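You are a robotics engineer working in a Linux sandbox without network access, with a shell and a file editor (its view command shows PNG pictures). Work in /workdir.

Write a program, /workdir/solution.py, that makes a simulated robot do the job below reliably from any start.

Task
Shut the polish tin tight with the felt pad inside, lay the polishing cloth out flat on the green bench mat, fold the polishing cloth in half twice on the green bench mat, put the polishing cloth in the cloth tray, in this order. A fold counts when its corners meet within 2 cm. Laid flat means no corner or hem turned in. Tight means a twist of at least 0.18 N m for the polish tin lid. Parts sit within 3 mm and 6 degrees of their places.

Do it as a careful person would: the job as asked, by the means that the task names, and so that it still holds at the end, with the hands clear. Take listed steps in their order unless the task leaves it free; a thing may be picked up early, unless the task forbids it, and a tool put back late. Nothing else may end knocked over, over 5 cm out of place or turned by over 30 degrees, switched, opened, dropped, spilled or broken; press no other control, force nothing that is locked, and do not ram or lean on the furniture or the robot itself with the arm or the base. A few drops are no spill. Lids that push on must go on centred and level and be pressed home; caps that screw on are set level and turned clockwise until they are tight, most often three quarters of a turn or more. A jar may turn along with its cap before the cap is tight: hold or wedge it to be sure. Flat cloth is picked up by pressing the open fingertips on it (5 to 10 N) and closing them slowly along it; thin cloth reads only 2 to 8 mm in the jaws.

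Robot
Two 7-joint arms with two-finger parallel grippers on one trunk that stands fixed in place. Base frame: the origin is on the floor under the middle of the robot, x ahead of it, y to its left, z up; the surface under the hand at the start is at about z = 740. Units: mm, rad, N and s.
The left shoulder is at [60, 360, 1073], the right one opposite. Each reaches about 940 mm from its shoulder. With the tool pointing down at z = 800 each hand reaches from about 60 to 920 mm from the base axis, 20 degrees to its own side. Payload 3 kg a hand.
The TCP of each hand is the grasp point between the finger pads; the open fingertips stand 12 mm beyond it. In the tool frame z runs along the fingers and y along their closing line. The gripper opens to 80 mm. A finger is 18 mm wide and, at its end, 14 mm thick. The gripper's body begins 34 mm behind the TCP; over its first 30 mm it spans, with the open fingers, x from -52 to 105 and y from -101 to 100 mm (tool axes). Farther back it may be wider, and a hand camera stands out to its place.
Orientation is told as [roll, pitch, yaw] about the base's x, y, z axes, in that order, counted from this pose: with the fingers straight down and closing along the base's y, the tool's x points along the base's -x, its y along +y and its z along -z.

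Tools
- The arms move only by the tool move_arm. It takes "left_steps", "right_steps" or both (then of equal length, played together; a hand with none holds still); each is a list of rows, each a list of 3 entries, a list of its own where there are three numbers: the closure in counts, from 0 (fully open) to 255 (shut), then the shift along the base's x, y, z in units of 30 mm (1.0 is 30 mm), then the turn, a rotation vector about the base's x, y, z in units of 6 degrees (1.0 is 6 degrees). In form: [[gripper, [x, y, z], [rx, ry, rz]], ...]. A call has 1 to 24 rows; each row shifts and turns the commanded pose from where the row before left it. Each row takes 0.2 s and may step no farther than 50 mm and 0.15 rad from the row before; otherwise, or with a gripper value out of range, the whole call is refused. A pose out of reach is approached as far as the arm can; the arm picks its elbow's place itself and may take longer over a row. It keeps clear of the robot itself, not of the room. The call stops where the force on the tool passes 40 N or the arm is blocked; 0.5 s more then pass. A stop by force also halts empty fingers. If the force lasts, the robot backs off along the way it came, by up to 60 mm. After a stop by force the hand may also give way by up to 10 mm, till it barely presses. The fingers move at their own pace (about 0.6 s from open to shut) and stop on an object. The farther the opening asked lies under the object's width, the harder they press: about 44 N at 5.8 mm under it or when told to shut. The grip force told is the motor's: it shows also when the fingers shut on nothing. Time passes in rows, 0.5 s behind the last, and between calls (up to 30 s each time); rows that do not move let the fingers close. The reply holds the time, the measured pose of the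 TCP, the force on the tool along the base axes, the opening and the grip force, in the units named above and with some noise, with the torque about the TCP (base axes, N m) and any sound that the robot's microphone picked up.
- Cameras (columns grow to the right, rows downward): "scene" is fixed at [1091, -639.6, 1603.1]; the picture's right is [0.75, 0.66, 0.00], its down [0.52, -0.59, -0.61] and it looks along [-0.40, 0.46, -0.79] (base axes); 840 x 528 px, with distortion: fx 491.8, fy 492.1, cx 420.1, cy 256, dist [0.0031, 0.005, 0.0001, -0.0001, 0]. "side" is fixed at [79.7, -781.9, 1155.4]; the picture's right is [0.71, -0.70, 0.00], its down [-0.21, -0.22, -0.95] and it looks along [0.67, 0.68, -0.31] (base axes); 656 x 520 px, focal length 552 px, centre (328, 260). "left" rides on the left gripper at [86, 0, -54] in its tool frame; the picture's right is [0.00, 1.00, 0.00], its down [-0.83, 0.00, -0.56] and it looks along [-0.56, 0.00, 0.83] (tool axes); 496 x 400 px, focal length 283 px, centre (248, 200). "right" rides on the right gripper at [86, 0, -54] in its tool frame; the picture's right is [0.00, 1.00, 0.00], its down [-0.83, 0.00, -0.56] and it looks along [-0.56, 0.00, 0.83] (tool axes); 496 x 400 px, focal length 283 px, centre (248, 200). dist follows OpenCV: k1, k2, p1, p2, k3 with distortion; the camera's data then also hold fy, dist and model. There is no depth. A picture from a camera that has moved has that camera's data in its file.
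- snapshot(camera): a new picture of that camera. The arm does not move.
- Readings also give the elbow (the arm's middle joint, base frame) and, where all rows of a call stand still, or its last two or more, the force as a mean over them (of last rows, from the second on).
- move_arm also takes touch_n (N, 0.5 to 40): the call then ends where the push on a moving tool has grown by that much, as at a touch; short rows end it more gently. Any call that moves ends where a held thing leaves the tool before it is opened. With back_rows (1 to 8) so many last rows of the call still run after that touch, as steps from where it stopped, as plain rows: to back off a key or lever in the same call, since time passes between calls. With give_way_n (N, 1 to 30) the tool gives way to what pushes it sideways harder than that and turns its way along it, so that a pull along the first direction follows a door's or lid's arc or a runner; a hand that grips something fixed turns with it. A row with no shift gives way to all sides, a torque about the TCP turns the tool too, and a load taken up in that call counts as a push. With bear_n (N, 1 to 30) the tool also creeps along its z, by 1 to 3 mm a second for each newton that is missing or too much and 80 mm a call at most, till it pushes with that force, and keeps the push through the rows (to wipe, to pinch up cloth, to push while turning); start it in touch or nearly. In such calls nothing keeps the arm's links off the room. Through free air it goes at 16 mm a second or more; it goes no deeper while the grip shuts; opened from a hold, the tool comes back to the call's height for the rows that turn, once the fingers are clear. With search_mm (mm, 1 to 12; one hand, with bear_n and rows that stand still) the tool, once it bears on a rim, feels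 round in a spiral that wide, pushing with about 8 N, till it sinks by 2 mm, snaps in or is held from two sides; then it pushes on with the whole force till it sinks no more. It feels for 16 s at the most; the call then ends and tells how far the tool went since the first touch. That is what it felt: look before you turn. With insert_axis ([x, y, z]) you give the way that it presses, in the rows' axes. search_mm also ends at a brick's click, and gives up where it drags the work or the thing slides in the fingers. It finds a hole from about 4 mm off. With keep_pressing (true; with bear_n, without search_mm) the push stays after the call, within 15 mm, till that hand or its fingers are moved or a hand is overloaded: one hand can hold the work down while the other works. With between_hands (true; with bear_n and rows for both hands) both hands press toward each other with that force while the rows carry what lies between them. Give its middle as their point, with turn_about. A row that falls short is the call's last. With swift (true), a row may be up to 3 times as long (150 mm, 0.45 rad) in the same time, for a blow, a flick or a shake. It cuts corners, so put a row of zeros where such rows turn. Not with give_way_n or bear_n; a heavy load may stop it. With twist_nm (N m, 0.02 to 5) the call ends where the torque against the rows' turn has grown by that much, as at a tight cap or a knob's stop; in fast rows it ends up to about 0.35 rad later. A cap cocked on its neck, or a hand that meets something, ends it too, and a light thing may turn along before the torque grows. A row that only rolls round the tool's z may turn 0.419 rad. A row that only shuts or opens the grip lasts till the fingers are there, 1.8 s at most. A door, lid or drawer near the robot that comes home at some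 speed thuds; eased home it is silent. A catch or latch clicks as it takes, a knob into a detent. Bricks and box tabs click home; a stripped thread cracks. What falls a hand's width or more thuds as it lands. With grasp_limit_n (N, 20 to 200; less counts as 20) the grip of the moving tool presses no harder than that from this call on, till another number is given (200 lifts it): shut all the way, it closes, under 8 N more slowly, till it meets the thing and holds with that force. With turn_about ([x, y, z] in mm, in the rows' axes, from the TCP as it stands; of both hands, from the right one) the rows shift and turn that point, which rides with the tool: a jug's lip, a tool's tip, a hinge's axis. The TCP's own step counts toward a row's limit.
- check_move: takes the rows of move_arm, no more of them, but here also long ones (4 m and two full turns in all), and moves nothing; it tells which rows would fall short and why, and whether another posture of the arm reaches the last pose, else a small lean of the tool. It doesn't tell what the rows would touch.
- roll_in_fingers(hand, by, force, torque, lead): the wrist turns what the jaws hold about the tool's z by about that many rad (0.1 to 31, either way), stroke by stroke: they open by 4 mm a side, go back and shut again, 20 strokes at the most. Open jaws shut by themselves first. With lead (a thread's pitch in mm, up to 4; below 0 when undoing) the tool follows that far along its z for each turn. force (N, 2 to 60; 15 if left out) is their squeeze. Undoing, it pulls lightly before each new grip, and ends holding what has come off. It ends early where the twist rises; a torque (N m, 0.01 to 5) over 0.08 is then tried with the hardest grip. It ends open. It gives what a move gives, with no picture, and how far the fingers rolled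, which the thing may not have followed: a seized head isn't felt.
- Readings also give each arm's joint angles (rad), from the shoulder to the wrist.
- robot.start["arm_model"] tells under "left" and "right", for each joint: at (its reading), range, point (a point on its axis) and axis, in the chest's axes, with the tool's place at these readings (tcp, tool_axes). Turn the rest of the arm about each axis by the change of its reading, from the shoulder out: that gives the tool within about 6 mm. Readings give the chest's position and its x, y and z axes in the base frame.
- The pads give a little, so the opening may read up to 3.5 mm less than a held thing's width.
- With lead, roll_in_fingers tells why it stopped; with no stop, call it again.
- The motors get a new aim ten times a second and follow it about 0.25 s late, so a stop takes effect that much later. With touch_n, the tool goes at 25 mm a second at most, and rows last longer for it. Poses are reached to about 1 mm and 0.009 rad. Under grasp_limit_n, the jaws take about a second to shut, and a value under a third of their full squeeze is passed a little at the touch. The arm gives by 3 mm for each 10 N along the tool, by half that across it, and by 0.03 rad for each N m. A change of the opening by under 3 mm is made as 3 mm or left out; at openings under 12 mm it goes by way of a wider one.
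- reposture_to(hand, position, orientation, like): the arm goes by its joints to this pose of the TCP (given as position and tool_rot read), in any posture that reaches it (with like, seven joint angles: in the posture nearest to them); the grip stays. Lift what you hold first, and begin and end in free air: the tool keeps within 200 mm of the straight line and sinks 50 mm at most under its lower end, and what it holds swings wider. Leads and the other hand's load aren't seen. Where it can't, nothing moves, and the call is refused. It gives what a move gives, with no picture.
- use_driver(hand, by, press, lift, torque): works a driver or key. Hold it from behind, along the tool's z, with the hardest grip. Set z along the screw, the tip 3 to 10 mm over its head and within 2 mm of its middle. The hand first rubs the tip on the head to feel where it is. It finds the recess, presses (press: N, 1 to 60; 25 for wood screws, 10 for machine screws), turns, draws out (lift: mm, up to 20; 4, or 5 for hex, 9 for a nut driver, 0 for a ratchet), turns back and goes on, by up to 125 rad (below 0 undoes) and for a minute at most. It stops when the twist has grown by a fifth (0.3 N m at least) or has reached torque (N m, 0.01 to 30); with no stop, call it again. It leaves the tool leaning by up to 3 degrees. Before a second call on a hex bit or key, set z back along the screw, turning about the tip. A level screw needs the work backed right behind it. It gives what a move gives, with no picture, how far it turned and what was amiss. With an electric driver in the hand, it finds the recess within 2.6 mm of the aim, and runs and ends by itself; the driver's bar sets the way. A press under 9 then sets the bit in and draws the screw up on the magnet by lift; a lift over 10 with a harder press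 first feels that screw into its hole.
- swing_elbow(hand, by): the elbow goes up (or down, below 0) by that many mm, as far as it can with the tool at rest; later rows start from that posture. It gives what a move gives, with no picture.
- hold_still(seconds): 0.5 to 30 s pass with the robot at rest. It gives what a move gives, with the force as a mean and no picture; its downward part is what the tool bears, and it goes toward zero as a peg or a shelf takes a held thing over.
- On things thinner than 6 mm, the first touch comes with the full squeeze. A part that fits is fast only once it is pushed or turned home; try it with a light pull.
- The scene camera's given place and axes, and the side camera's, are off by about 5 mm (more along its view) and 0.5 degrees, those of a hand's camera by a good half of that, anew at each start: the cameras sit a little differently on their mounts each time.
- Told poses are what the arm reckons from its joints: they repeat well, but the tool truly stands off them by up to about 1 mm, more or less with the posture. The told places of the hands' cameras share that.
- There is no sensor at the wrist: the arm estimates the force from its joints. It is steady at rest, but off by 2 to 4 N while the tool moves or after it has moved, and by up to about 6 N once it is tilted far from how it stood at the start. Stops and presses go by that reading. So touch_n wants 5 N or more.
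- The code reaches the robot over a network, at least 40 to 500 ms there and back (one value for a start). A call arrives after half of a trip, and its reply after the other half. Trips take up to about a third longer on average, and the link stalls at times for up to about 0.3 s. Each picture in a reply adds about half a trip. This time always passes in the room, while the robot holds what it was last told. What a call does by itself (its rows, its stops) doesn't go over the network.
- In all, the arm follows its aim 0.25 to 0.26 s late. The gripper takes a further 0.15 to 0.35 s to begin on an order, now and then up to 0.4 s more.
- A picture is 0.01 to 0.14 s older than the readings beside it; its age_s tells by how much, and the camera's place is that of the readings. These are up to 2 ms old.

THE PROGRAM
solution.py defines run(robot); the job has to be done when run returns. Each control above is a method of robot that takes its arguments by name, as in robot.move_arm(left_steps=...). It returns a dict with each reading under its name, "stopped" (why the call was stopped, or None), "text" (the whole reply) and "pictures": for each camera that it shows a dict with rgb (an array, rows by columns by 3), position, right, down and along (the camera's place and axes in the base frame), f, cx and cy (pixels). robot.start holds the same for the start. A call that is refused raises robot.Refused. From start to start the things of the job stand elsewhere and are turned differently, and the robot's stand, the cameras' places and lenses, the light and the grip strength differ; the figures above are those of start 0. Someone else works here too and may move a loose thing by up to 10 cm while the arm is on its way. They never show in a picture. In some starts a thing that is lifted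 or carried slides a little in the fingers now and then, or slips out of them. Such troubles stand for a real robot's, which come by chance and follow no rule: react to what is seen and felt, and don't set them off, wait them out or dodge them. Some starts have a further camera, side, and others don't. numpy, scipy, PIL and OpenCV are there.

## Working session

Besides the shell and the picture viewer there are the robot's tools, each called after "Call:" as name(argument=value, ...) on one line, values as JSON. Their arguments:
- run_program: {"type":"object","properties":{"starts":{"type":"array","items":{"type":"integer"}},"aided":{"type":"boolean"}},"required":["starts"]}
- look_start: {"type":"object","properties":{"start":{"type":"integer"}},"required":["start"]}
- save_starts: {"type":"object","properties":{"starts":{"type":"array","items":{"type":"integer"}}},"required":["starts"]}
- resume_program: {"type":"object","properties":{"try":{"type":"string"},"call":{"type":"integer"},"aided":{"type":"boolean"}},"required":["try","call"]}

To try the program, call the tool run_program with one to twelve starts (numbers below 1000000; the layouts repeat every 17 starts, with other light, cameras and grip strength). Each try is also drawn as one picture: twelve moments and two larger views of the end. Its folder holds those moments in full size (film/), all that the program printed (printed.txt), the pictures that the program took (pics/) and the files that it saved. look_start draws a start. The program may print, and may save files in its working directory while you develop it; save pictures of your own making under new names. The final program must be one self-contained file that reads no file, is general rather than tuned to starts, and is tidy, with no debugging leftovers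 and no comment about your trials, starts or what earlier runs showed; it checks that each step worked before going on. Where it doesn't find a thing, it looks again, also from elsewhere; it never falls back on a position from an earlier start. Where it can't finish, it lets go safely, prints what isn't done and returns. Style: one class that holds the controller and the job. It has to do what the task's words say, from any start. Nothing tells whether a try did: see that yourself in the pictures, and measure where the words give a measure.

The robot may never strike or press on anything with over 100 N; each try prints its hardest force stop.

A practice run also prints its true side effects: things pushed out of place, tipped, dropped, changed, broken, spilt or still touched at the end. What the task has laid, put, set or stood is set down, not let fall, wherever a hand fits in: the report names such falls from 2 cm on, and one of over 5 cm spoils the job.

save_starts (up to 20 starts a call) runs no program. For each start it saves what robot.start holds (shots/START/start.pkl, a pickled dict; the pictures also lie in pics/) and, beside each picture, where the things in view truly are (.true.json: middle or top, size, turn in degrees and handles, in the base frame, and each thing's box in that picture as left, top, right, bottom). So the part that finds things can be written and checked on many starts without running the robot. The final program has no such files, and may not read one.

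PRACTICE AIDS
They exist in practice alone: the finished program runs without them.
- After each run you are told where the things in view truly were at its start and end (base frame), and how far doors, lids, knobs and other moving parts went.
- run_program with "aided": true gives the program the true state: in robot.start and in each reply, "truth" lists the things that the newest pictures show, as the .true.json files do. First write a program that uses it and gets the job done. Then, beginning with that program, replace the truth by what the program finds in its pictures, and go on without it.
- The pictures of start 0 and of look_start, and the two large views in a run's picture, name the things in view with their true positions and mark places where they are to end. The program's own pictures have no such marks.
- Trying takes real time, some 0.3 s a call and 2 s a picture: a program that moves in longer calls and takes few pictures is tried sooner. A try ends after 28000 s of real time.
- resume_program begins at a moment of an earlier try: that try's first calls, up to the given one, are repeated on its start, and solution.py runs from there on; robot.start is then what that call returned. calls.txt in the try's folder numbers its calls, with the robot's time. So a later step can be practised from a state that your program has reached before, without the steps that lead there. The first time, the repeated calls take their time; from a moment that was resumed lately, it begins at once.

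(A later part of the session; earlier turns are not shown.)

View /workdir/v/m.png

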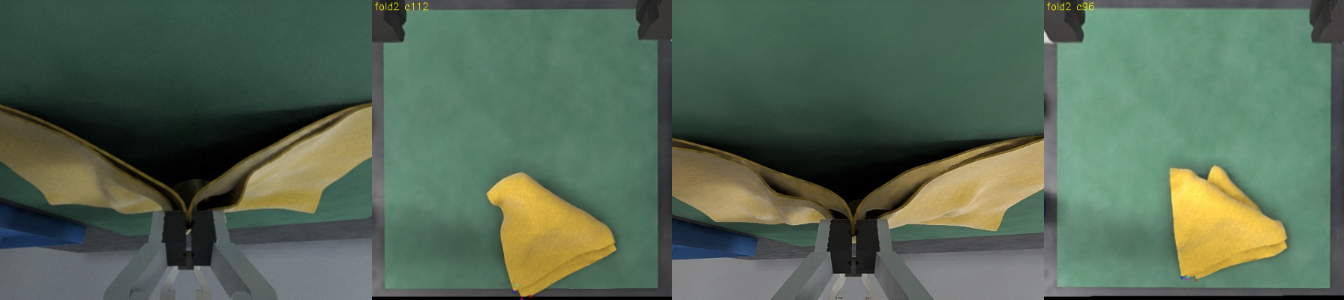

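```bash
cd /workdir; wc -l src/* dev/*.sh; cat src/a_head.py src/b_motion.py src/c_camera.py
```

```text
   90 src/a_head.py
   69 src/b_motion.py
   89 src/c_camera.py
  208 src/d_tin.py
  132 src/e_spread.py
   87 src/f_fold.py
   87 src/g_fold2.py
   57 src/h_tray.py
    4 dev/all.sh
    4 dev/f2.sh
    4 dev/last.sh
    5 dev/lastn.sh
   13 dev/m2.sh
    2 dev/mk.sh
    3 dev/tin.sh
    2 dev/tops.sh
    3 dev/var.sh
  859 total
"""Shut the polish tin over its pad, then spread, fold twice and put away the polishing cloth.

Lengths are in mm and angles in degrees, in the base frame, unless a name says otherwise.
"""
import collections
import itertools

import cv2
import numpy as np
from scipy.ndimage import gaussian_filter1d, map_coordinates, maximum_filter, minimum_filter1d
from scipy.optimize import least_squares
from scipy.spatial.transform import Rotation

HANDS = ("left", "right")
SHOULDER = {"left": np.array([60.0, 360.0, 1073.0]), "right": np.array([60.0, -360.0, 1073.0])}
TOOL_DOWN = np.diag([-1.0, 1.0, -1.0])
CAMERA_PLACE = np.array([86.0, 0.0, -54.0])
CAMERA_AXES = np.array([[0.0, 1.0, 0.0], [-0.8264, 0.0, -0.563], [-0.563, 0.0, 0.8264]])
OPEN = 80.0
FINGERTIP = 12.0
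FINGER_HALF_WIDTH = 9.0
DRAG_REACH = 866.0
STILL = [0.0, 0.0, 0.0]

Disc = collections.namedtuple("Disc", "name radius top warm clear")
PAD = Disc("felt pad", 20.8, 752.0, False, 0.8)
LID = Disc("lid", 28.9, 752.0, False, 0.65)
TIN = Disc("tin", 23.5, 780.0, True, 0.82)
PAD_IN_TIN = Disc("felt pad", 20.8, 779.0, False, 0.75)
LID_ON_TIN = Disc("lidded tin", 28.5, 783.0, False, 0.65)
HOVER_Z = 822.0
NECK_Z = 788.6
TABLE_Z = 740.0
MAT_Z = 744.0
TRAY_RIM_Z = 770.0
CLOTH_Z = 745.5
CLOTH_SIDE = 339.0
DIAGONALS = np.array([[-1.0, 1.0], [-1.0, -1.0], [1.0, -1.0], [1.0, 1.0]])
SHEAR = 2.0
TENSION = 1.0
SKEW = 18.0
LAY_PATH = ((220.0, 935.0), (210.0, 915.0), (160.0, 888.0), (105.0, 848.0), (60.0, 808.0), (30.0, 778.0), (18.0, 768.0))


class Unfinished(Exception):
    """A step of the job could not be done."""


def heading(angle):
    """The level unit vector at that angle from the base's x."""
    return np.array([np.cos(np.radians(angle)), np.sin(np.radians(angle))])


def bearing(vector):
    return np.degrees(np.arctan2(vector[1], vector[0]))


def unit(vector):
    return vector / max(np.linalg.norm(vector), 1e-9)


def at(xy, z):
    return np.array([xy[0], xy[1], z], float)


def tool_axes(yaw=0.0, lean=0.0, toward=None):
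    """Fingers down and turned by yaw, then leant toward a heading (by default away from the camera)."""
    way = heading(yaw if toward is None else toward)
    tilt = Rotation.from_rotvec(np.radians(lean) * np.array([way[1], -way[0], 0.0]))
    return (tilt * Rotation.from_euler("z", yaw, degrees=True)).as_matrix() @ TOOL_DOWN


def closure(opening):
    return float(np.clip(255.0 * (1.0 - opening / OPEN), 0.0, 255.0))


class PolishJob:
    """The controller and the job."""

    def __init__(self, robot):
        self.robot = robot
        self.reading = robot.start
        self.opening = {hand: min(self.width(hand), OPEN) for hand in HANDS}
        self.mount = {hand: np.zeros(6) for hand in HANDS}
        self.white = {hand: np.ones(3) for hand in HANDS}
        self.mat = None
        self.tin = None
        self.view = None
        self.neighbours = []

    # ------------------------------------------------------------------ arms

    def position(self, hand):
        return np.array(self.reading[hand + "_position"], float)

    def axes(self, hand):
        return Rotation.from_euler("xyz", self.reading[hand + "_tool_rot"]).as_matrix() @ TOOL_DOWN

    def yaw(self, hand):
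        """The hand's turn about the vertical, counted within the wrist's range."""
        low = -235.0 if hand == "left" else -125.0
        return (bearing(-self.axes(hand)[:, 0]) - low) % 360.0 + low

    def width(self, hand):
        return self.reading[hand + "_grip_width"]

    def play(self, rows, **options):
        """Play rows of (opening, shift, rotation vector in rad) for each hand; tell whether all were played."""
        for first in range(0, len(next(iter(rows.values()))), 24):
            steps = {}
            for hand, own in rows.items():
                own = own[first:first + 24]
                self.opening[hand] = own[-1][0]
                steps[hand + "_steps"] = [
                    [closure(opening), (np.array(shift) / 30.0).tolist(), (np.degrees(turn) / 6.0).tolist()]
                    for opening, shift, turn in own]
            self.reading = self.robot.move_arm(**steps, **options)
            if self.reading["stopped"] or "out of reach" in self.reading["text"]:
                return False
        return True

    def move(self, paths, step=48.0, settle=0, **options):
        """Go straight through each hand's list of (position, axes, opening); None keeps a value."""
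        now = {hand: (self.position(hand), self.axes(hand), self.opening[hand]) for hand in paths}
        rows = {hand: [] for hand in paths}
        for goals in zip(*paths.values()):
            legs = {}
            for hand, goal in zip(paths, goals):
                goal = tuple(old if new is None else new for old, new in zip(now[hand], goal))
                turn = Rotation.from_matrix(goal[1] @ now[hand][1].T).as_rotvec()
                legs[hand] = (goal[2], goal[0] - now[hand][0], turn)
                now[hand] = goal
            count = max(int(max(np.linalg.norm(shift) / step, np.linalg.norm(turn) / 0.14)) + 1
                        for _, shift, turn in legs.values())
            for hand, (opening, shift, turn) in legs.items():
                rows[hand] += [(opening, shift / count, turn / count)] * count
        for hand in rows:
            rows[hand] += [(now[hand][2], STILL, STILL)] * settle
        return self.play(rows, **options)

    def rise(self, hands, height, **options):
        return self.move({hand: [(self.position(hand) + [0, 0, height], None, None)] for hand in hands}, **options)

    @staticmethod
    def within_reach(hand, position, axes):
        """Whether the wrist, 207 mm behind the TCP and 88 mm off its axis, lies within the arm's length."""
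        wrist = position - 207.0 * axes[:, 2] - SHOULDER[hand]
        along = wrist @ axes[:, 2]
        return np.hypot(along, np.linalg.norm(wrist - along * axes[:, 2]) - 88.0) <= 702.0

    def lean_to_reach(self, hand, position, yaw=None, most=45):
        """The least lean away from the shoulder that reaches a place, and the tool's axes with it."""
        outward = bearing(position - SHOULDER[hand])
        for lean in range(most + 1):
            axes = tool_axes(outward if yaw is None else yaw, lean, outward)
            if self.within_reach(hand, position, axes):
                break
        return lean, axes

    # --------------------------------------------------------------- cameras

    def calibrate(self, hand, picture):
        """Find a hand camera's mount error and colour cast from the fingers' dark pads and grey metal."""
        share = np.linspace(0.15, 0.85, 12)[:, None]
        half = self.width(hand) / 2
        edges = []
        for side in (-1, 1):
            outer, inner = side * (half + 8.6), side * (half + 7.3)
            for start, end in (([9, outer, 11.5], [9, outer, -7]), ([9, inner, -7], [-9, inner, -7])):
                edges.append(np.array(start) * (1 - share) + np.array(end) * share)
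        points = np.vstack(edges) - CAMERA_PLACE
        sides = np.sign(points[:, 1])
        centre = np.array([picture["cx"], picture["cy"]]) - 0.5

        def pixels(shift, turn=STILL):
            seen = (points - shift) @ Rotation.from_rotvec(turn).as_matrix() @ CAMERA_AXES.T
            return centre + picture["f"] * seen[..., :2] / seen[..., 2:]

        def slope(image, spots):
            return map_coordinates(cv2.Sobel(image, cv2.CV_32F, 1, 0), [spots[..., 1], spots[..., 0]], order=1)

        grey = cv2.GaussianBlur(picture["rgb"].astype(np.float32).mean(2), (0, 0), 0.8)
        shifts = np.array(list(itertools.product(np.arange(-12.0, 12.1, 0.8), repeat=3)))
        contrast = slope(cv2.GaussianBlur(np.log(grey + 10), (0, 0), 1.5), pixels(shifts[:, None])) * sides
        shift = shifts[np.sqrt(contrast.clip(0)).mean(1).argmax()]
        found = pixels(shift)
        across = np.arange(-4.0, 4.1, 0.25)
        profile = slope(grey, found[:, None] + np.outer(across, [1, 0])) * sides[:, None]
        weight = (profile - 0.5 * profile.max(1, keepdims=True)).clip(1e-9)
        found[:, 0] += weight @ across / weight.sum(1)

        def misfit(error):
            model = pixels(error[:3], error[3:]).reshape(4, -1, 2)
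            normals = np.array([unit(edge[-1] - edge[0])[::-1] * [1, -1] for edge in model])
            distances = ((found.reshape(model.shape) - model) * normals[:, None]).sum(2)
            return np.r_[distances.ravel(), error[:3] / 3.0, error[3:] / 0.005]

        fit = least_squares(misfit, np.r_[shift, STILL], loss="soft_l1", x_scale=[1, 1, 1, 0.01, 0.01, 0.01])
        if np.median(np.abs(fit.fun[:-6])) > 0.5:
            return False
        columns, rows = np.round(found + np.outer(sides, [6, 0])).astype(int).T
        metal = picture["rgb"][rows, columns].mean(0)
        self.mount[hand], self.white[hand] = fit.x, metal / metal.mean()
        return True

    def look(self, hand):
        """A new picture of a hand's camera, with the camera's place and axes corrected."""
        picture = self.robot.snapshot(camera=hand)["pictures"][hand]
        tool = np.array([picture["right"], picture["down"], picture["along"]]).T @ CAMERA_AXES
        error = self.mount[hand]
        return {"rgb": (picture["rgb"] / self.white[hand]).astype(np.float32),
                "place": np.array(picture["position"]) + tool @ error[:3],
                "axes": CAMERA_AXES @ Rotation.from_rotvec(error[3:]).as_matrix().T @ tool.T,
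                "centre": np.array([picture["cx"], picture["cy"]]) - 0.5,
                "focal": picture["f"]}

    @staticmethod
    def colours(view, spots, z):
        """The colours seen at a 2-d array of level spots at a height; NaN where the picture doesn't reach."""
        seen = (np.dstack([spots, np.full(spots.shape[:2], z)]) - view["place"]) @ view["axes"].T
        pixels = (view["centre"] + view["focal"] * seen[..., :2] / seen[..., 2:].clip(1.0)).astype(np.float32)
        return cv2.remap(view["rgb"], pixels[..., 0], pixels[..., 1], cv2.INTER_LINEAR,
                         borderValue=(np.nan,) * 3)

    def plan_view(self, view, low, high, z):
        """The picture as seen from above at 1 mm a pixel: columns are x and rows are y, from the low corner on."""
        spots = np.dstack(np.meshgrid(np.arange(low[0], high[0]), np.arange(low[1], high[1])))
        return self.colours(view, spots, z)

    @staticmethod
    def painted(rgb, colour):
        red, green, blue = np.moveaxis(np.nan_to_num(rgb), -1, 0)
        if colour == "yellow":
            return (red > 1.02 * green) & (blue < 0.85 * green)
        if colour == "green":
            return (green > 1.15 * red + 2) & (green > 1.05 * blue)
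        return (blue > 1.6 * red + 8) & (blue > 1.15 * green)

    @staticmethod
    def outline(mask, low):
        """The outline of the largest patch of a plan view's mask, or None."""
        mask = cv2.medianBlur(mask.astype(np.uint8), 3)
        contours = cv2.findContours(mask, cv2.RETR_EXTERNAL, cv2.CHAIN_APPROX_NONE)[0]
        largest = max(contours, key=cv2.contourArea, default=None)
        if largest is None or cv2.contourArea(largest) < 2500:
            return None
        return (largest[:, 0] + low).astype(np.float32)
```

```bash
cd /workdir; cat src/d_tin.py
```

```text
    # --------------------------------------------------------------- the tin

    @staticmethod
    def tone(disc, rgb):
        """What sets a disc off from the bench: its brightness or, for the tin's mouth, its warm colour."""
        if disc.warm:
            return np.log((rgb[..., 0] + 10.0) / (rgb[..., 2] + 10.0))
        return np.log(rgb.mean(2) + 10.0)

    def fit_circle(self, view, disc, centre):
        """The centre and radius of a bright top's edge nearest to a guess, and the share of it that is clear."""
        ways, radius = np.array([heading(angle) for angle in range(0, 360, 5)]), disc.radius
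        for span in (3.0, 1.6):
            radii = radius + np.arange(-span, span + 0.01, 0.1)
            shade = self.tone(disc, self.colours(view, centre + ways[:, None] * radii[:, None], disc.top))
            fall = np.nan_to_num(-np.gradient(gaussian_filter1d(shade, 3.0, axis=1), 0.1, axis=1))
            weight = (fall - 0.6 * fall.max(1, keepdims=True)).clip(1e-9)
            points = centre + ways * (weight @ radii / weight.sum(1))[:, None]
            fit = least_squares(lambda circle: np.linalg.norm(points - circle[:2], axis=1) - circle[2],
                                [*centre, radius], loss="cauchy", f_scale=0.3)
            centre, radius = fit.x[:2], fit.x[2]
        return centre, radius, np.mean((np.abs(fit.fun) < 0.8) & (fall.max(1) > 0.05))

    def circles(self, view, disc, spot, reach):
        """Fits of the few places near a spot that look most like a disc's top."""
        low, high = np.round(spot - reach - disc.radius), spot + reach + disc.radius
        shade = self.tone(disc, self.plan_view(view, low, high, disc.top))
        slopes = np.nan_to_num(np.dstack(np.gradient(cv2.GaussianBlur(shade, (0, 0), 1.0))[::-1]))
        score = sum(np.roll(np.tanh(slopes @ way.astype(np.float32) / -0.06),
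                            -np.round(disc.radius * way[::-1]).astype(int), (0, 1))
                    for way in map(heading, range(0, 360, 10)))
        peaks = np.argwhere((score == maximum_filter(score, 25)) & (score > 10.0))
        return [self.fit_circle(view, disc, peak[::-1] + low) for peak in peaks[np.argsort(-score[tuple(peaks.T)])][:4]]

    def discs_seen(self, disc, spot, reach, slack=0.0):
        """The centres near a spot where the last picture shows a disc of the right size."""
        fits = sorted(self.circles(self.view, disc, spot, reach), key=lambda fit: -fit[2])
        return [centre for centre, radius, share in fits
                if abs(radius - disc.radius) < 1.1 + 2.0 * slack and share > disc.clear - slack
                and (disc not in (PAD, LID) or self.tin is None or np.linalg.norm(centre - self.tin) > 40.0)]

    def search(self, disc, last):
        """Yield where a disc may be: first where it was last, then what is seen from several places beside the mat."""
        if last is not None:
            yield last
        beside = np.array([self.mat[:, 0].mean(), self.mat[1, 1] + 130.0])
        for offset in ((0, 0), (-90, -60), (90, -60), (0, 120)):
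            spot = beside + offset
            self.move({"left": [(at(spot - [75, 0], 1000.0), tool_axes(0, -10), None)]}, settle=2)
            self.view = self.look("left")
            self.neighbours = self.discs_seen(PAD, spot, 210.0, 0.15) + self.discs_seen(TIN, spot, 210.0, 0.15)
            yield from self.discs_seen(disc, spot, 210.0, 0.15)

    def clearance(self, spot, own):
        """How far a spot is from the nearest of the round things, leaving out the one at its own place."""
        return min([np.linalg.norm(spot - other) for other in self.neighbours if np.linalg.norm(own - other) > 25.0],
                   default=np.inf)

    def free_yaw(self, centre):
        """The yaw that keeps the open fingers round a centre clear of its neighbours."""
        def room(yaw):
            return min(85.0, *(self.clearance(centre + side * heading(yaw + 90.0), centre) for side in (-50.0, 50.0)))
        return max((0, -20, 20, -40, 40, -60, 60, -80, 80), key=room)

    def locate(self, disc, last=None, yaw=None):
        """Bring the left hand beside a disc and give its centre as seen from close by."""
        for guess in self.search(disc, last):
            for _ in range(3):
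                turn = self.free_yaw(guess) if yaw is None else yaw
                spot = at(guess + 48.0 * heading(turn), HOVER_Z)
                self.move({"left": [(spot, self.lean_to_reach("left", spot, turn, 20)[1], None)]}, settle=2)
                self.view = self.look("left")
                seen = self.discs_seen(disc, guess, 100.0)
                if not seen:
                    break
                if np.linalg.norm(seen[0] - guess) < 12.0:
                    return seen[0]
                guess = seen[0]
        raise Unfinished(f"the {disc.name} is not found")

    def holds(self, disc):
        return self.opening["left"] == 0.0 and abs(self.width("left") + 1.0 - 2.0 * disc.radius) < 5.0

    def release(self, disc):
        self.move({"left": [(None, None, 2.0 * disc.radius + 11.0)]}, settle=2)
        self.move({"left": [(at(self.position("left"), HOVER_Z), None, None)]})
        self.move({"left": [(None, None, OPEN)]})

    def set_down(self, disc, place, axes):
        """Put a disc back on the bench, if it is still held, and lift the open hand."""
        if self.holds(disc):
            self.move({"left": [(at(self.position("left"), 805.0), None, None), (at(place, 805.0), axes, None),
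                                (place + [0, 0, 12], axes, None)]}, step=20.0)
            self.move({"left": [(place, axes, None)]}, step=4.0, touch_n=8.0)
        self.release(disc)

    def take(self, disc, depth, grip):
        """Pick a disc off the bench, its top that far below the TCP, and give the pose it was taken in.

        A disc beyond the upright hand's reach is first set nearer.
        """
        for _ in range(7):
            centre = self.locate(disc)
            lean, axes = self.lean_to_reach("left", at(centre + [8, 0], disc.top), most=26)
            axes = axes if lean else tool_axes(self.yaw("left"))
            place = at(centre - 8.0 * axes[:2, 2], disc.top + depth + FINGER_HALF_WIDTH * np.sin(np.radians(lean)))
            opening = min(2.0 * disc.radius + 20.0, OPEN)
            if (self.move({"left": [(at(place, HOVER_Z), axes, opening), (at(place, 785.0), axes, opening)]})
                    and self.move({"left": [(place, axes, opening)]}, step=10.0, settle=2, touch_n=12.0)):
                self.move({"left": [(None, None, 0.0)]}, settle=2, grasp_limit_n=grip)
                print("   gripped", self.width("left"), lean, self.position("left") - place)
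            if not (self.holds(disc) and self.move({"left": [(at(place, 805.0), axes, None)]}, step=12.0)):
                self.release(disc)
            elif lean:
                outward = bearing(centre - SHOULDER["left"][:2])
                spots = [SHOULDER["left"][:2] + 770.0 * heading(outward + turn) for turn in (0, 3, -3, 6, -6, 9, 12)]
                spot = max(spots, key=lambda spot: min(self.clearance(spot, centre), spot[1] - self.mat[1, 1] + 50, 90))
                self.set_down(disc, at(spot, place[2]), axes)
            else:
                return place, axes
        raise Unfinished(f"the {disc.name} can't be picked up")

    def touch_tin(self, disc, touch_z):
        """Lower a held disc over the tin till the hand feels it; give how much too high that was, or None."""
        yaw = self.yaw("left")
        for _ in range(3):
            tin, axes = self.locate(TIN, self.tin, yaw), tool_axes(yaw)
            self.tin = tin
            self.move({"left": [(at(tin, HOVER_Z), axes, None), (at(tin, touch_z + 14.0), axes, None)]}, 20.0, 2)
            if self.holds(disc):
                self.move({"left": [(at(tin, touch_z - 6.0), axes, None)]}, step=2.0, touch_n=6.0)
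            print("   touch", self.position("left"), bool(self.reading["stopped"]))
            if not self.holds(disc):
                break
            if self.reading["stopped"]:
                return self.position("left")[2] - touch_z
            self.move({"left": [(at(tin, HOVER_Z), axes, None)]}, step=12.0)
        return None

    def insert_pad(self):
        self.tin = self.locate(TIN)
        for _ in range(5):
            pose = self.take(PAD, 6.0, 20.0)
            excess = self.touch_tin(PAD, TIN.top + FINGERTIP)
            if excess is not None and excess < 2.5:
                self.rise(["left"], 2.5)
                self.release(PAD)
            else:
                self.set_down(PAD, *pose)
            tin = self.tin = self.locate(TIN, self.tin)
            red, green, _ = self.plan_view(self.view, tin - 10.0, tin + 10.0, PAD_IN_TIN.top).mean((0, 1))
            print("   pad?", red / green, self.circles(self.view, PAD_IN_TIN, tin, 6.0)[:1])
            if red < 1.12 * green and self.discs_seen(PAD_IN_TIN, tin, 6.0):
                return
        raise Unfinished("the felt pad is not in the tin")

    def seat_lid(self):
        """Set the lid level on the tin's neck and keep hold of it."""
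        for _ in range(5):
            pose = self.take(LID, 3.0, 200.0)
            if self.touch_tin(LID, NECK_Z) is not None:
                for options in ({}, {"search_mm": 4.0}):
                    self.play({"left": [(0.0, STILL, STILL)] * 10}, bear_n=12.0, **options)
                    print("   pressed", self.position("left"), self.reading["left_force"], options)
                    if self.holds(LID) and abs(self.position("left")[2] - NECK_Z + 1.0) < 2.5:
                        return
            self.set_down(LID, *pose)
        raise Unfinished("the lid is not on the tin")

    def twist(self, angle, force, torque):
        """Press down and turn the left hand clockwise; give the angle turned and whether the torque ended it."""
        start, opening = self.yaw("left"), self.opening["left"]
        turn = [0.0, 0.0, -np.radians(angle) / 17]
        self.play({"left": [(opening, STILL, STILL)] * 7 + [(opening, STILL, turn)] * 17},
                  bear_n=force, twist_nm=torque)
        print("   turned", round(start - self.yaw("left")), self.position("left"), bool(self.reading["stopped"]))
        return start - self.yaw("left"), "torque" in (self.reading["stopped"] or "")

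    def screw_lid(self):
        """Start the held lid on its thread, then turn it tight with the fingertips pressed on its top.

        Pressed down with 30 N the tin bears about 0.3 N m before it turns along. The torque reading is rough,
        so the lid counts as tight only when it has stopped three strokes running.
        """
        total, _ = self.twist(self.yaw("left") + 190.0, 10.0, 0.2)
        self.tin = self.position("left")[:2]
        self.rise(["left"], 0.3 * max(self.reading["left_force"][2], 0.0))
        self.release(LID)
        self.move({"left": [(None, tool_axes(self.yaw("left") / 2), None)]})
        stops = 0
        for _ in range(15):
            self.tin = self.locate(LID_ON_TIN, self.tin, 0.0)
            if stops >= 3 and total > 280.0:
                print("   total", total)
                return True
            self.move({"left": [(at(self.tin, 812.0), tool_axes(), 34.0), (at(self.tin, 798.0), None, None)]}, settle=2)
            angle, stopped = self.twist(34.0 if stops else 120.0, 30.0, 0.23)
            total += angle
            stops = 0 if not stopped else stops + 1 if angle < 20.0 else 1
            self.rise(["left"], 30.0)
        return False

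    def shut_tin(self):
        self.insert_pad()
        self.seat_lid()
        if not self.screw_lid():
            raise Unfinished("the lid is not tight")
```

```bash
cd /workdir; cat src/e_spread.py src/f_fold.py
```

```text
    # ------------------------------------------------------- laying the cloth flat

    def parked(self, hand):
        return at((640.0, 0.85 * SHOULDER[hand][1]), 940.0), tool_axes(), None

    def view_from_above(self, spot):
        """Look down on a spot of the bench with the right hand's camera, the left hand out of the way."""
        self.move({"left": [self.parked("left")],
                   "right": [(at(spot - [75, 0], 1040.0), tool_axes(0, -10), OPEN)]})
        return self.look("right")

    def patch(self, views, colour, z):
        """The outline of what has that colour in all the views."""
        low, high = np.array([480.0, -620.0]), np.array([1060.0, 330.0])
        masks = [self.painted(self.plan_view(view, low, high, z), colour) for view in views]
        return self.outline(np.all(masks, axis=0), low)

    @staticmethod
    def stroke(hand, outline, spot, shift, depth):
        """A drag by a shift, begun as near to a spot as the depth inside the outline and the hand's reach allow."""
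        low = outline.min(0) - 2
        mask = np.zeros((np.ptp(outline, axis=0) + 5).astype(int)[::-1], np.uint8)
        cv2.fillPoly(mask, [np.round(outline - low).astype(np.int32)], 1)
        depths = cv2.distanceTransform(mask, cv2.DIST_L2, cv2.DIST_MASK_PRECISE)
        starts = np.argwhere(depths >= min(depth, depths.max()))[:, ::-1] + low
        stretch = np.linalg.norm([starts - SHOULDER[hand][:2], starts + shift - SHOULDER[hand][:2]], axis=2).max(0)
        start = starts[(np.linalg.norm(starts - spot, axis=1) + 10.0 * (stretch - DRAG_REACH).clip(0)).argmin()]
        return start, start + shift

    def drag(self, strokes, force=7.0):
        """Press shut fingertips on the cloth and slide it; strokes maps a hand to (from, to)."""
        paths = {hand: [self.parked(hand)] * 3 for hand in HANDS}
        for hand, (start, end) in strokes.items():
            far = max(start, end, key=lambda spot: np.linalg.norm(spot - SHOULDER[hand][:2]))
            lean, axes = self.lean_to_reach(hand, at(far, 765.0), most=26)
            sine, cosine = np.sin(np.radians(lean)), np.cos(np.radians(lean))
            edge = FINGERTIP * sine - FINGER_HALF_WIDTH * cosine * (lean > 3)
            spot = start - edge * unit(far - SHOULDER[hand][:2])
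            height = CLOTH_Z + 8.0 + FINGERTIP * cosine + FINGER_HALF_WIDTH * sine
            slant = unit(end - start) * 30.0 * (np.linalg.norm(end - start) > 60.0)
            paths[hand] = [(at(spot + slant, 820.0), axes, 0.0), (at(spot + slant, height + 25.0), axes, 0.0),
                           (at(spot, height), axes, 0.0)]
        if not self.move(paths):
            self.rise(strokes, 40.0)
            return
        count = min(int(max(np.linalg.norm(end - start) for start, end in strokes.values()) / 8.0) + 1, 18)
        self.play({hand: [(0.0, STILL, STILL)] * 6 + [(0.0, at((end - start) / count, 0), STILL)] * count
                   for hand, (start, end) in strokes.items()}, bear_n=force, insert_axis=[0, 0, -1])
        self.rise(strokes, 40.0)

    @staticmethod
    def corner(outline, place):
        """The sharp tip of an outline that is nearest to a place and on that side of the cloth, or None."""
        winding, angles = np.sign(cv2.contourArea(outline, True)), []
        for span in (16, 9):
            back, ahead = np.roll(outline, span, axis=0) - outline, np.roll(outline, -span, axis=0) - outline
            angles.append(np.degrees(np.arctan2(winding * (ahead[:, 0] * back[:, 1] - ahead[:, 1] * back[:, 0]),
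                                                (ahead * back).sum(1))) % 360.0)
        angles = np.mean(angles, axis=0)
        spokes = outline - outline.mean(0)
        facing = spokes @ unit(place - outline.mean(0)) > 0.75 * np.linalg.norm(spokes, axis=1)
        tips = np.flatnonzero(facing & (angles < 128.0) & (angles <= minimum_filter1d(angles, 19, mode="wrap")))
        if not len(tips):
            return None
        best = tips[np.linalg.norm(outline[tips] - place, axis=1).argmin()]
        return (outline[best] - unit(back[best] + ahead[best])).astype(float)

    @staticmethod
    def hem_dent(outline, first, second, outward):
        """The point where the hem between two corner places stays farthest short of them, and by how much."""
        share = (outline - first) @ (second - first) / np.sum((second - first) ** 2)
        short = (first - outline) @ outward
        hem = np.flatnonzero((np.abs(share - 0.5) < 0.38) & (short < CLOTH_SIDE / 3))
        if not len(hem):
            return (first + second) / 2, 0.0
        hem = hem[short[hem] > short[hem].max() - 1.5]
        deepest = hem[np.abs(share[hem] - np.median(share[hem])).argmin()]
        return outline[deepest].astype(float), short[deepest]

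    def spreading_strokes(self, outline, places, slack):
        """The drags that bring the cloth nearer to lying flat with its corners at the places; none if it does."""
        cover = cv2.contourArea(outline) / CLOTH_SIDE ** 2
        if cover < 0.45:
            strokes = {}
            for hand, side, edge in (("left", 1, self.mat[1]), ("right", -1, self.mat[0])):
                tip = outline[(side * outline[:, 1]).argmax()]
                strokes[hand] = self.stroke(hand, outline, tip, np.array([0.0, edge[1] - side * 11.0 - tip[1]]), 10.0)
            return strokes
        faults, tucked = [], []
        for place, diagonal in zip(places, DIAGONALS):
            outermost = outline[(outline @ diagonal).argmax()]
            corner = self.corner(outline, place)
            if cover > 0.78 and (corner is None or np.linalg.norm(outermost - corner) > 70.0):
                tucked.append((place, unit(diagonal), (place - outermost) @ unit(diagonal)))
                continue
            corner = outermost if corner is None else corner
            faults.append((np.linalg.norm(place - corner), corner, place - corner))
        if tucked and all(size < 25.0 for size, _, _ in faults):
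            place, outward, flap = tucked[0]
            start = place - outward * (2.0 * flap + 35.0)
            return {"left" if outward[1] > 0 else "right": (start, start - outward * (2.0 * flap + 25.0))}
        if max(size for size, _, _ in faults) < 25.0:
            for index in (0, 1, 3):
                outward = (DIAGONALS[index] + DIAGONALS[(index + 1) % 4]) / 2
                spot, short = self.hem_dent(outline, places[index], places[(index + 1) % 4], outward)
                faults.append((short, spot, outward * short))
        strokes = {}
        for size, spot, miss in sorted(faults, key=lambda fault: -fault[0]):
            hand = "left" if spot[1] + miss[1] > places[:, 1].mean() else "right"
            clear = hand not in strokes and all(np.linalg.norm(spot - start) > 300.0 for start, _ in strokes.values())
            if clear and size > (4.5 if strokes else slack):
                strokes[hand] = self.stroke(hand, outline, spot, miss + 3.0 * unit(miss), 6.0 if size > 60.0 else 14.0)
        return strokes

    def lay_flat(self):
        middle = self.mat.mean(0)
        half = CLOTH_SIDE / 2
        centre = np.array([self.mat[0, 0] + half + 18.0,
                           np.clip(0.0, self.mat[0, 1] + half + 35.0, self.mat[1, 1] - half - 35.0)])
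        places = centre + DIAGONALS * half - np.outer(DIAGONALS[:, 0], [0.0, SHEAR])
        for attempt in range(30):
            views = [self.view_from_above(middle)]
            outline = self.patch(views, "yellow", CLOTH_Z)
            if 0.45 < cv2.contourArea(outline) / CLOTH_SIDE ** 2 < 0.75:
                self.move({"right": [(at(middle - [0, 150], 980.0), tool_axes(60), OPEN)]}, settle=1)
                views.append(self.look("right"))
                outline = self.patch(views, "yellow", CLOTH_Z)
            strokes = self.spreading_strokes(outline, places, np.interp(attempt, [13, 25], [7.0, 14.0]))
            if not strokes:
                return np.array([self.corner(outline, place) for place in places])
            self.drag(strokes)
        raise Unfinished("the cloth does not lie flat")
    # --------------------------------------------------------------- folding

    def pair(self, middle, z, angle, half, lean=0.0, trail=0.0):
        """Poses of both hands at the ends of a line, fingers closing across it and cameras outside.

        The left wrist leans outward and the right one aside, which keeps the arms apart on a short line.
        """
        left, right = at(middle + half * heading(angle), z), at(middle - half * heading(angle), z)
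        axes = tool_axes(angle - 180.0, lean) if lean else self.lean_to_reach("left", left, angle - 180.0)[1]
        return {"left": (left, axes, None),
                "right": (right, tool_axes(angle, trail, angle - 90.0), None)}

    def carry(self, pairs, **options):
        return self.move({hand: [poses[hand] for poses in pairs] for hand in HANDS}, **options)

    def ends_seen(self, hand, ends):
        """The cloth's outline in a hand's camera, and its tips nearest to where two corners are expected."""
        outline = self.patch([self.look(hand)], "yellow", CLOTH_Z)
        tips = [self.corner(outline, end) for end in ends]
        return outline, np.array([end if tip is None or np.linalg.norm(tip - end) > 15.0 else tip
                                  for end, tip in zip(ends, tips)])

    @staticmethod
    def edge_on(outline, spot, way):
        """Where a line through a spot crosses the outline, nearest to that spot."""
        aside = np.abs((outline - spot) @ [-way[1], way[0]])
        along = (outline - spot) @ way
        return spot + way * np.median(along[(aside < 30.0) & (np.abs(along) < 40.0)])

    def press_down(self, forces, unloaded):
        """Lower the hands step by step till each bears its force, counted from the reading in free air."""
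        for _ in range(8):
            lack = {hand: force + unloaded[hand + "_force"][2] - self.reading[hand + "_force"][2]
                    for hand, force in forces.items()}
            print("  lack", np.array(list(lack.values())), np.array([self.position(hand)[2] for hand in forces]))
            if all(abs(force) < 2.0 for force in lack.values()):
                return
            self.play({hand: [(self.opening[hand], [0, 0, -np.clip(0.5 * force, -3.0, 5.0)], STILL)]
                       + [(self.opening[hand], STILL, STILL)] * 3 for hand, force in lack.items()})

    def pinch(self, grips, opening):
        """Press the open fingertips on the cloth and close them along it; grips maps a hand to (spot, axes, force)."""
        for _ in range(4):
            self.move({hand: [(at(spot, 790.0), axes, opening)] for hand, (spot, axes, _) in grips.items()}, settle=3)
            unloaded = self.reading
            self.move({hand: [(at(spot, 761.0), axes, opening)] for hand, (spot, axes, _) in grips.items()},
                      step=10.0, settle=3)
            self.press_down({hand: force for hand, (_, _, force) in grips.items()}, unloaded)
            self.play({hand: [(0.0, STILL, STILL)] for hand in grips}, grasp_limit_n=200)
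            self.play({hand: [(0.0, [0, 0, 0.25 * force], STILL)] * 2 + [(0.0, STILL, STILL)] * 4
                       for hand, (_, _, force) in grips.items()})
            print("  pinched", [self.width(hand) for hand in grips])
            grips = {hand: grip for hand, grip in grips.items() if not 1.2 < self.width(hand) < 12.0}
            if not grips:
                return True
            opening += 6.0
        return False

    def lay_over(self, crease, angle, way, half, slide, *leans):
        """Draw the hanging cloth over the mat, so that its layers trail out taut, and let go at the crease."""
        poses = [self.pair(crease - way * back + heading(angle) * slide * min((back - 18.0) / 87.0, 1.0), z, angle, half,
                           *leans) for back, z in LAY_PATH]
        if not (self.carry(poses[:1], step=25.0, settle=3) and self.carry(poses[1:], step=18.0)):
            return False
        self.move({hand: [(None, None, 22.0)] for hand in HANDS}, settle=1)
        self.rise(HANDS, 60.0)
        return True

    def fold_across(self, corners):
        hems = {"left": corners[[0, 3]], "right": corners[[1, 2]]}
        middle, line = corners.mean(0), hems["left"].mean(0) - hems["right"].mean(0)
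        hover = self.pair(middle, 905.0, bearing(line), CLOTH_SIDE / 2 - 10.0)
        self.move({hand: [(*hover[hand][:2], OPEN)] for hand in HANDS}, settle=2)
        spots = {}
        for hand, inward in (("left", -unit(line)), ("right", unit(line))):
            outline, ends = self.ends_seen(hand, hems[hand])
            spots[hand] = self.edge_on(outline, ends.mean(0), inward) + 16.0 * inward + [OFF[hand], 0.0]
        middle, line = (spots["left"] + spots["right"]) / 2, spots["left"] - spots["right"]
        angle, half = bearing(line), np.linalg.norm(line) / 2
        self.pinch({"left": (spots["left"], tool_axes(angle - 180.0), 8.0),
                    "right": (spots["right"], tool_axes(angle), 8.0)}, W1)
        self.carry([self.pair(middle, z, angle, half + TENSION) for z in (850.0, 945.0)], step=25.0)
        way = heading(-SKEW)
        crease = np.array([self.mat[0, 0] + 162.0, self.mat[:, 1].mean()]) + way * CLOTH_SIDE / 4
        self.lay_over(crease, 90.0 - SKEW, way, half + TENSION, SLIDE1)
        return crease
```

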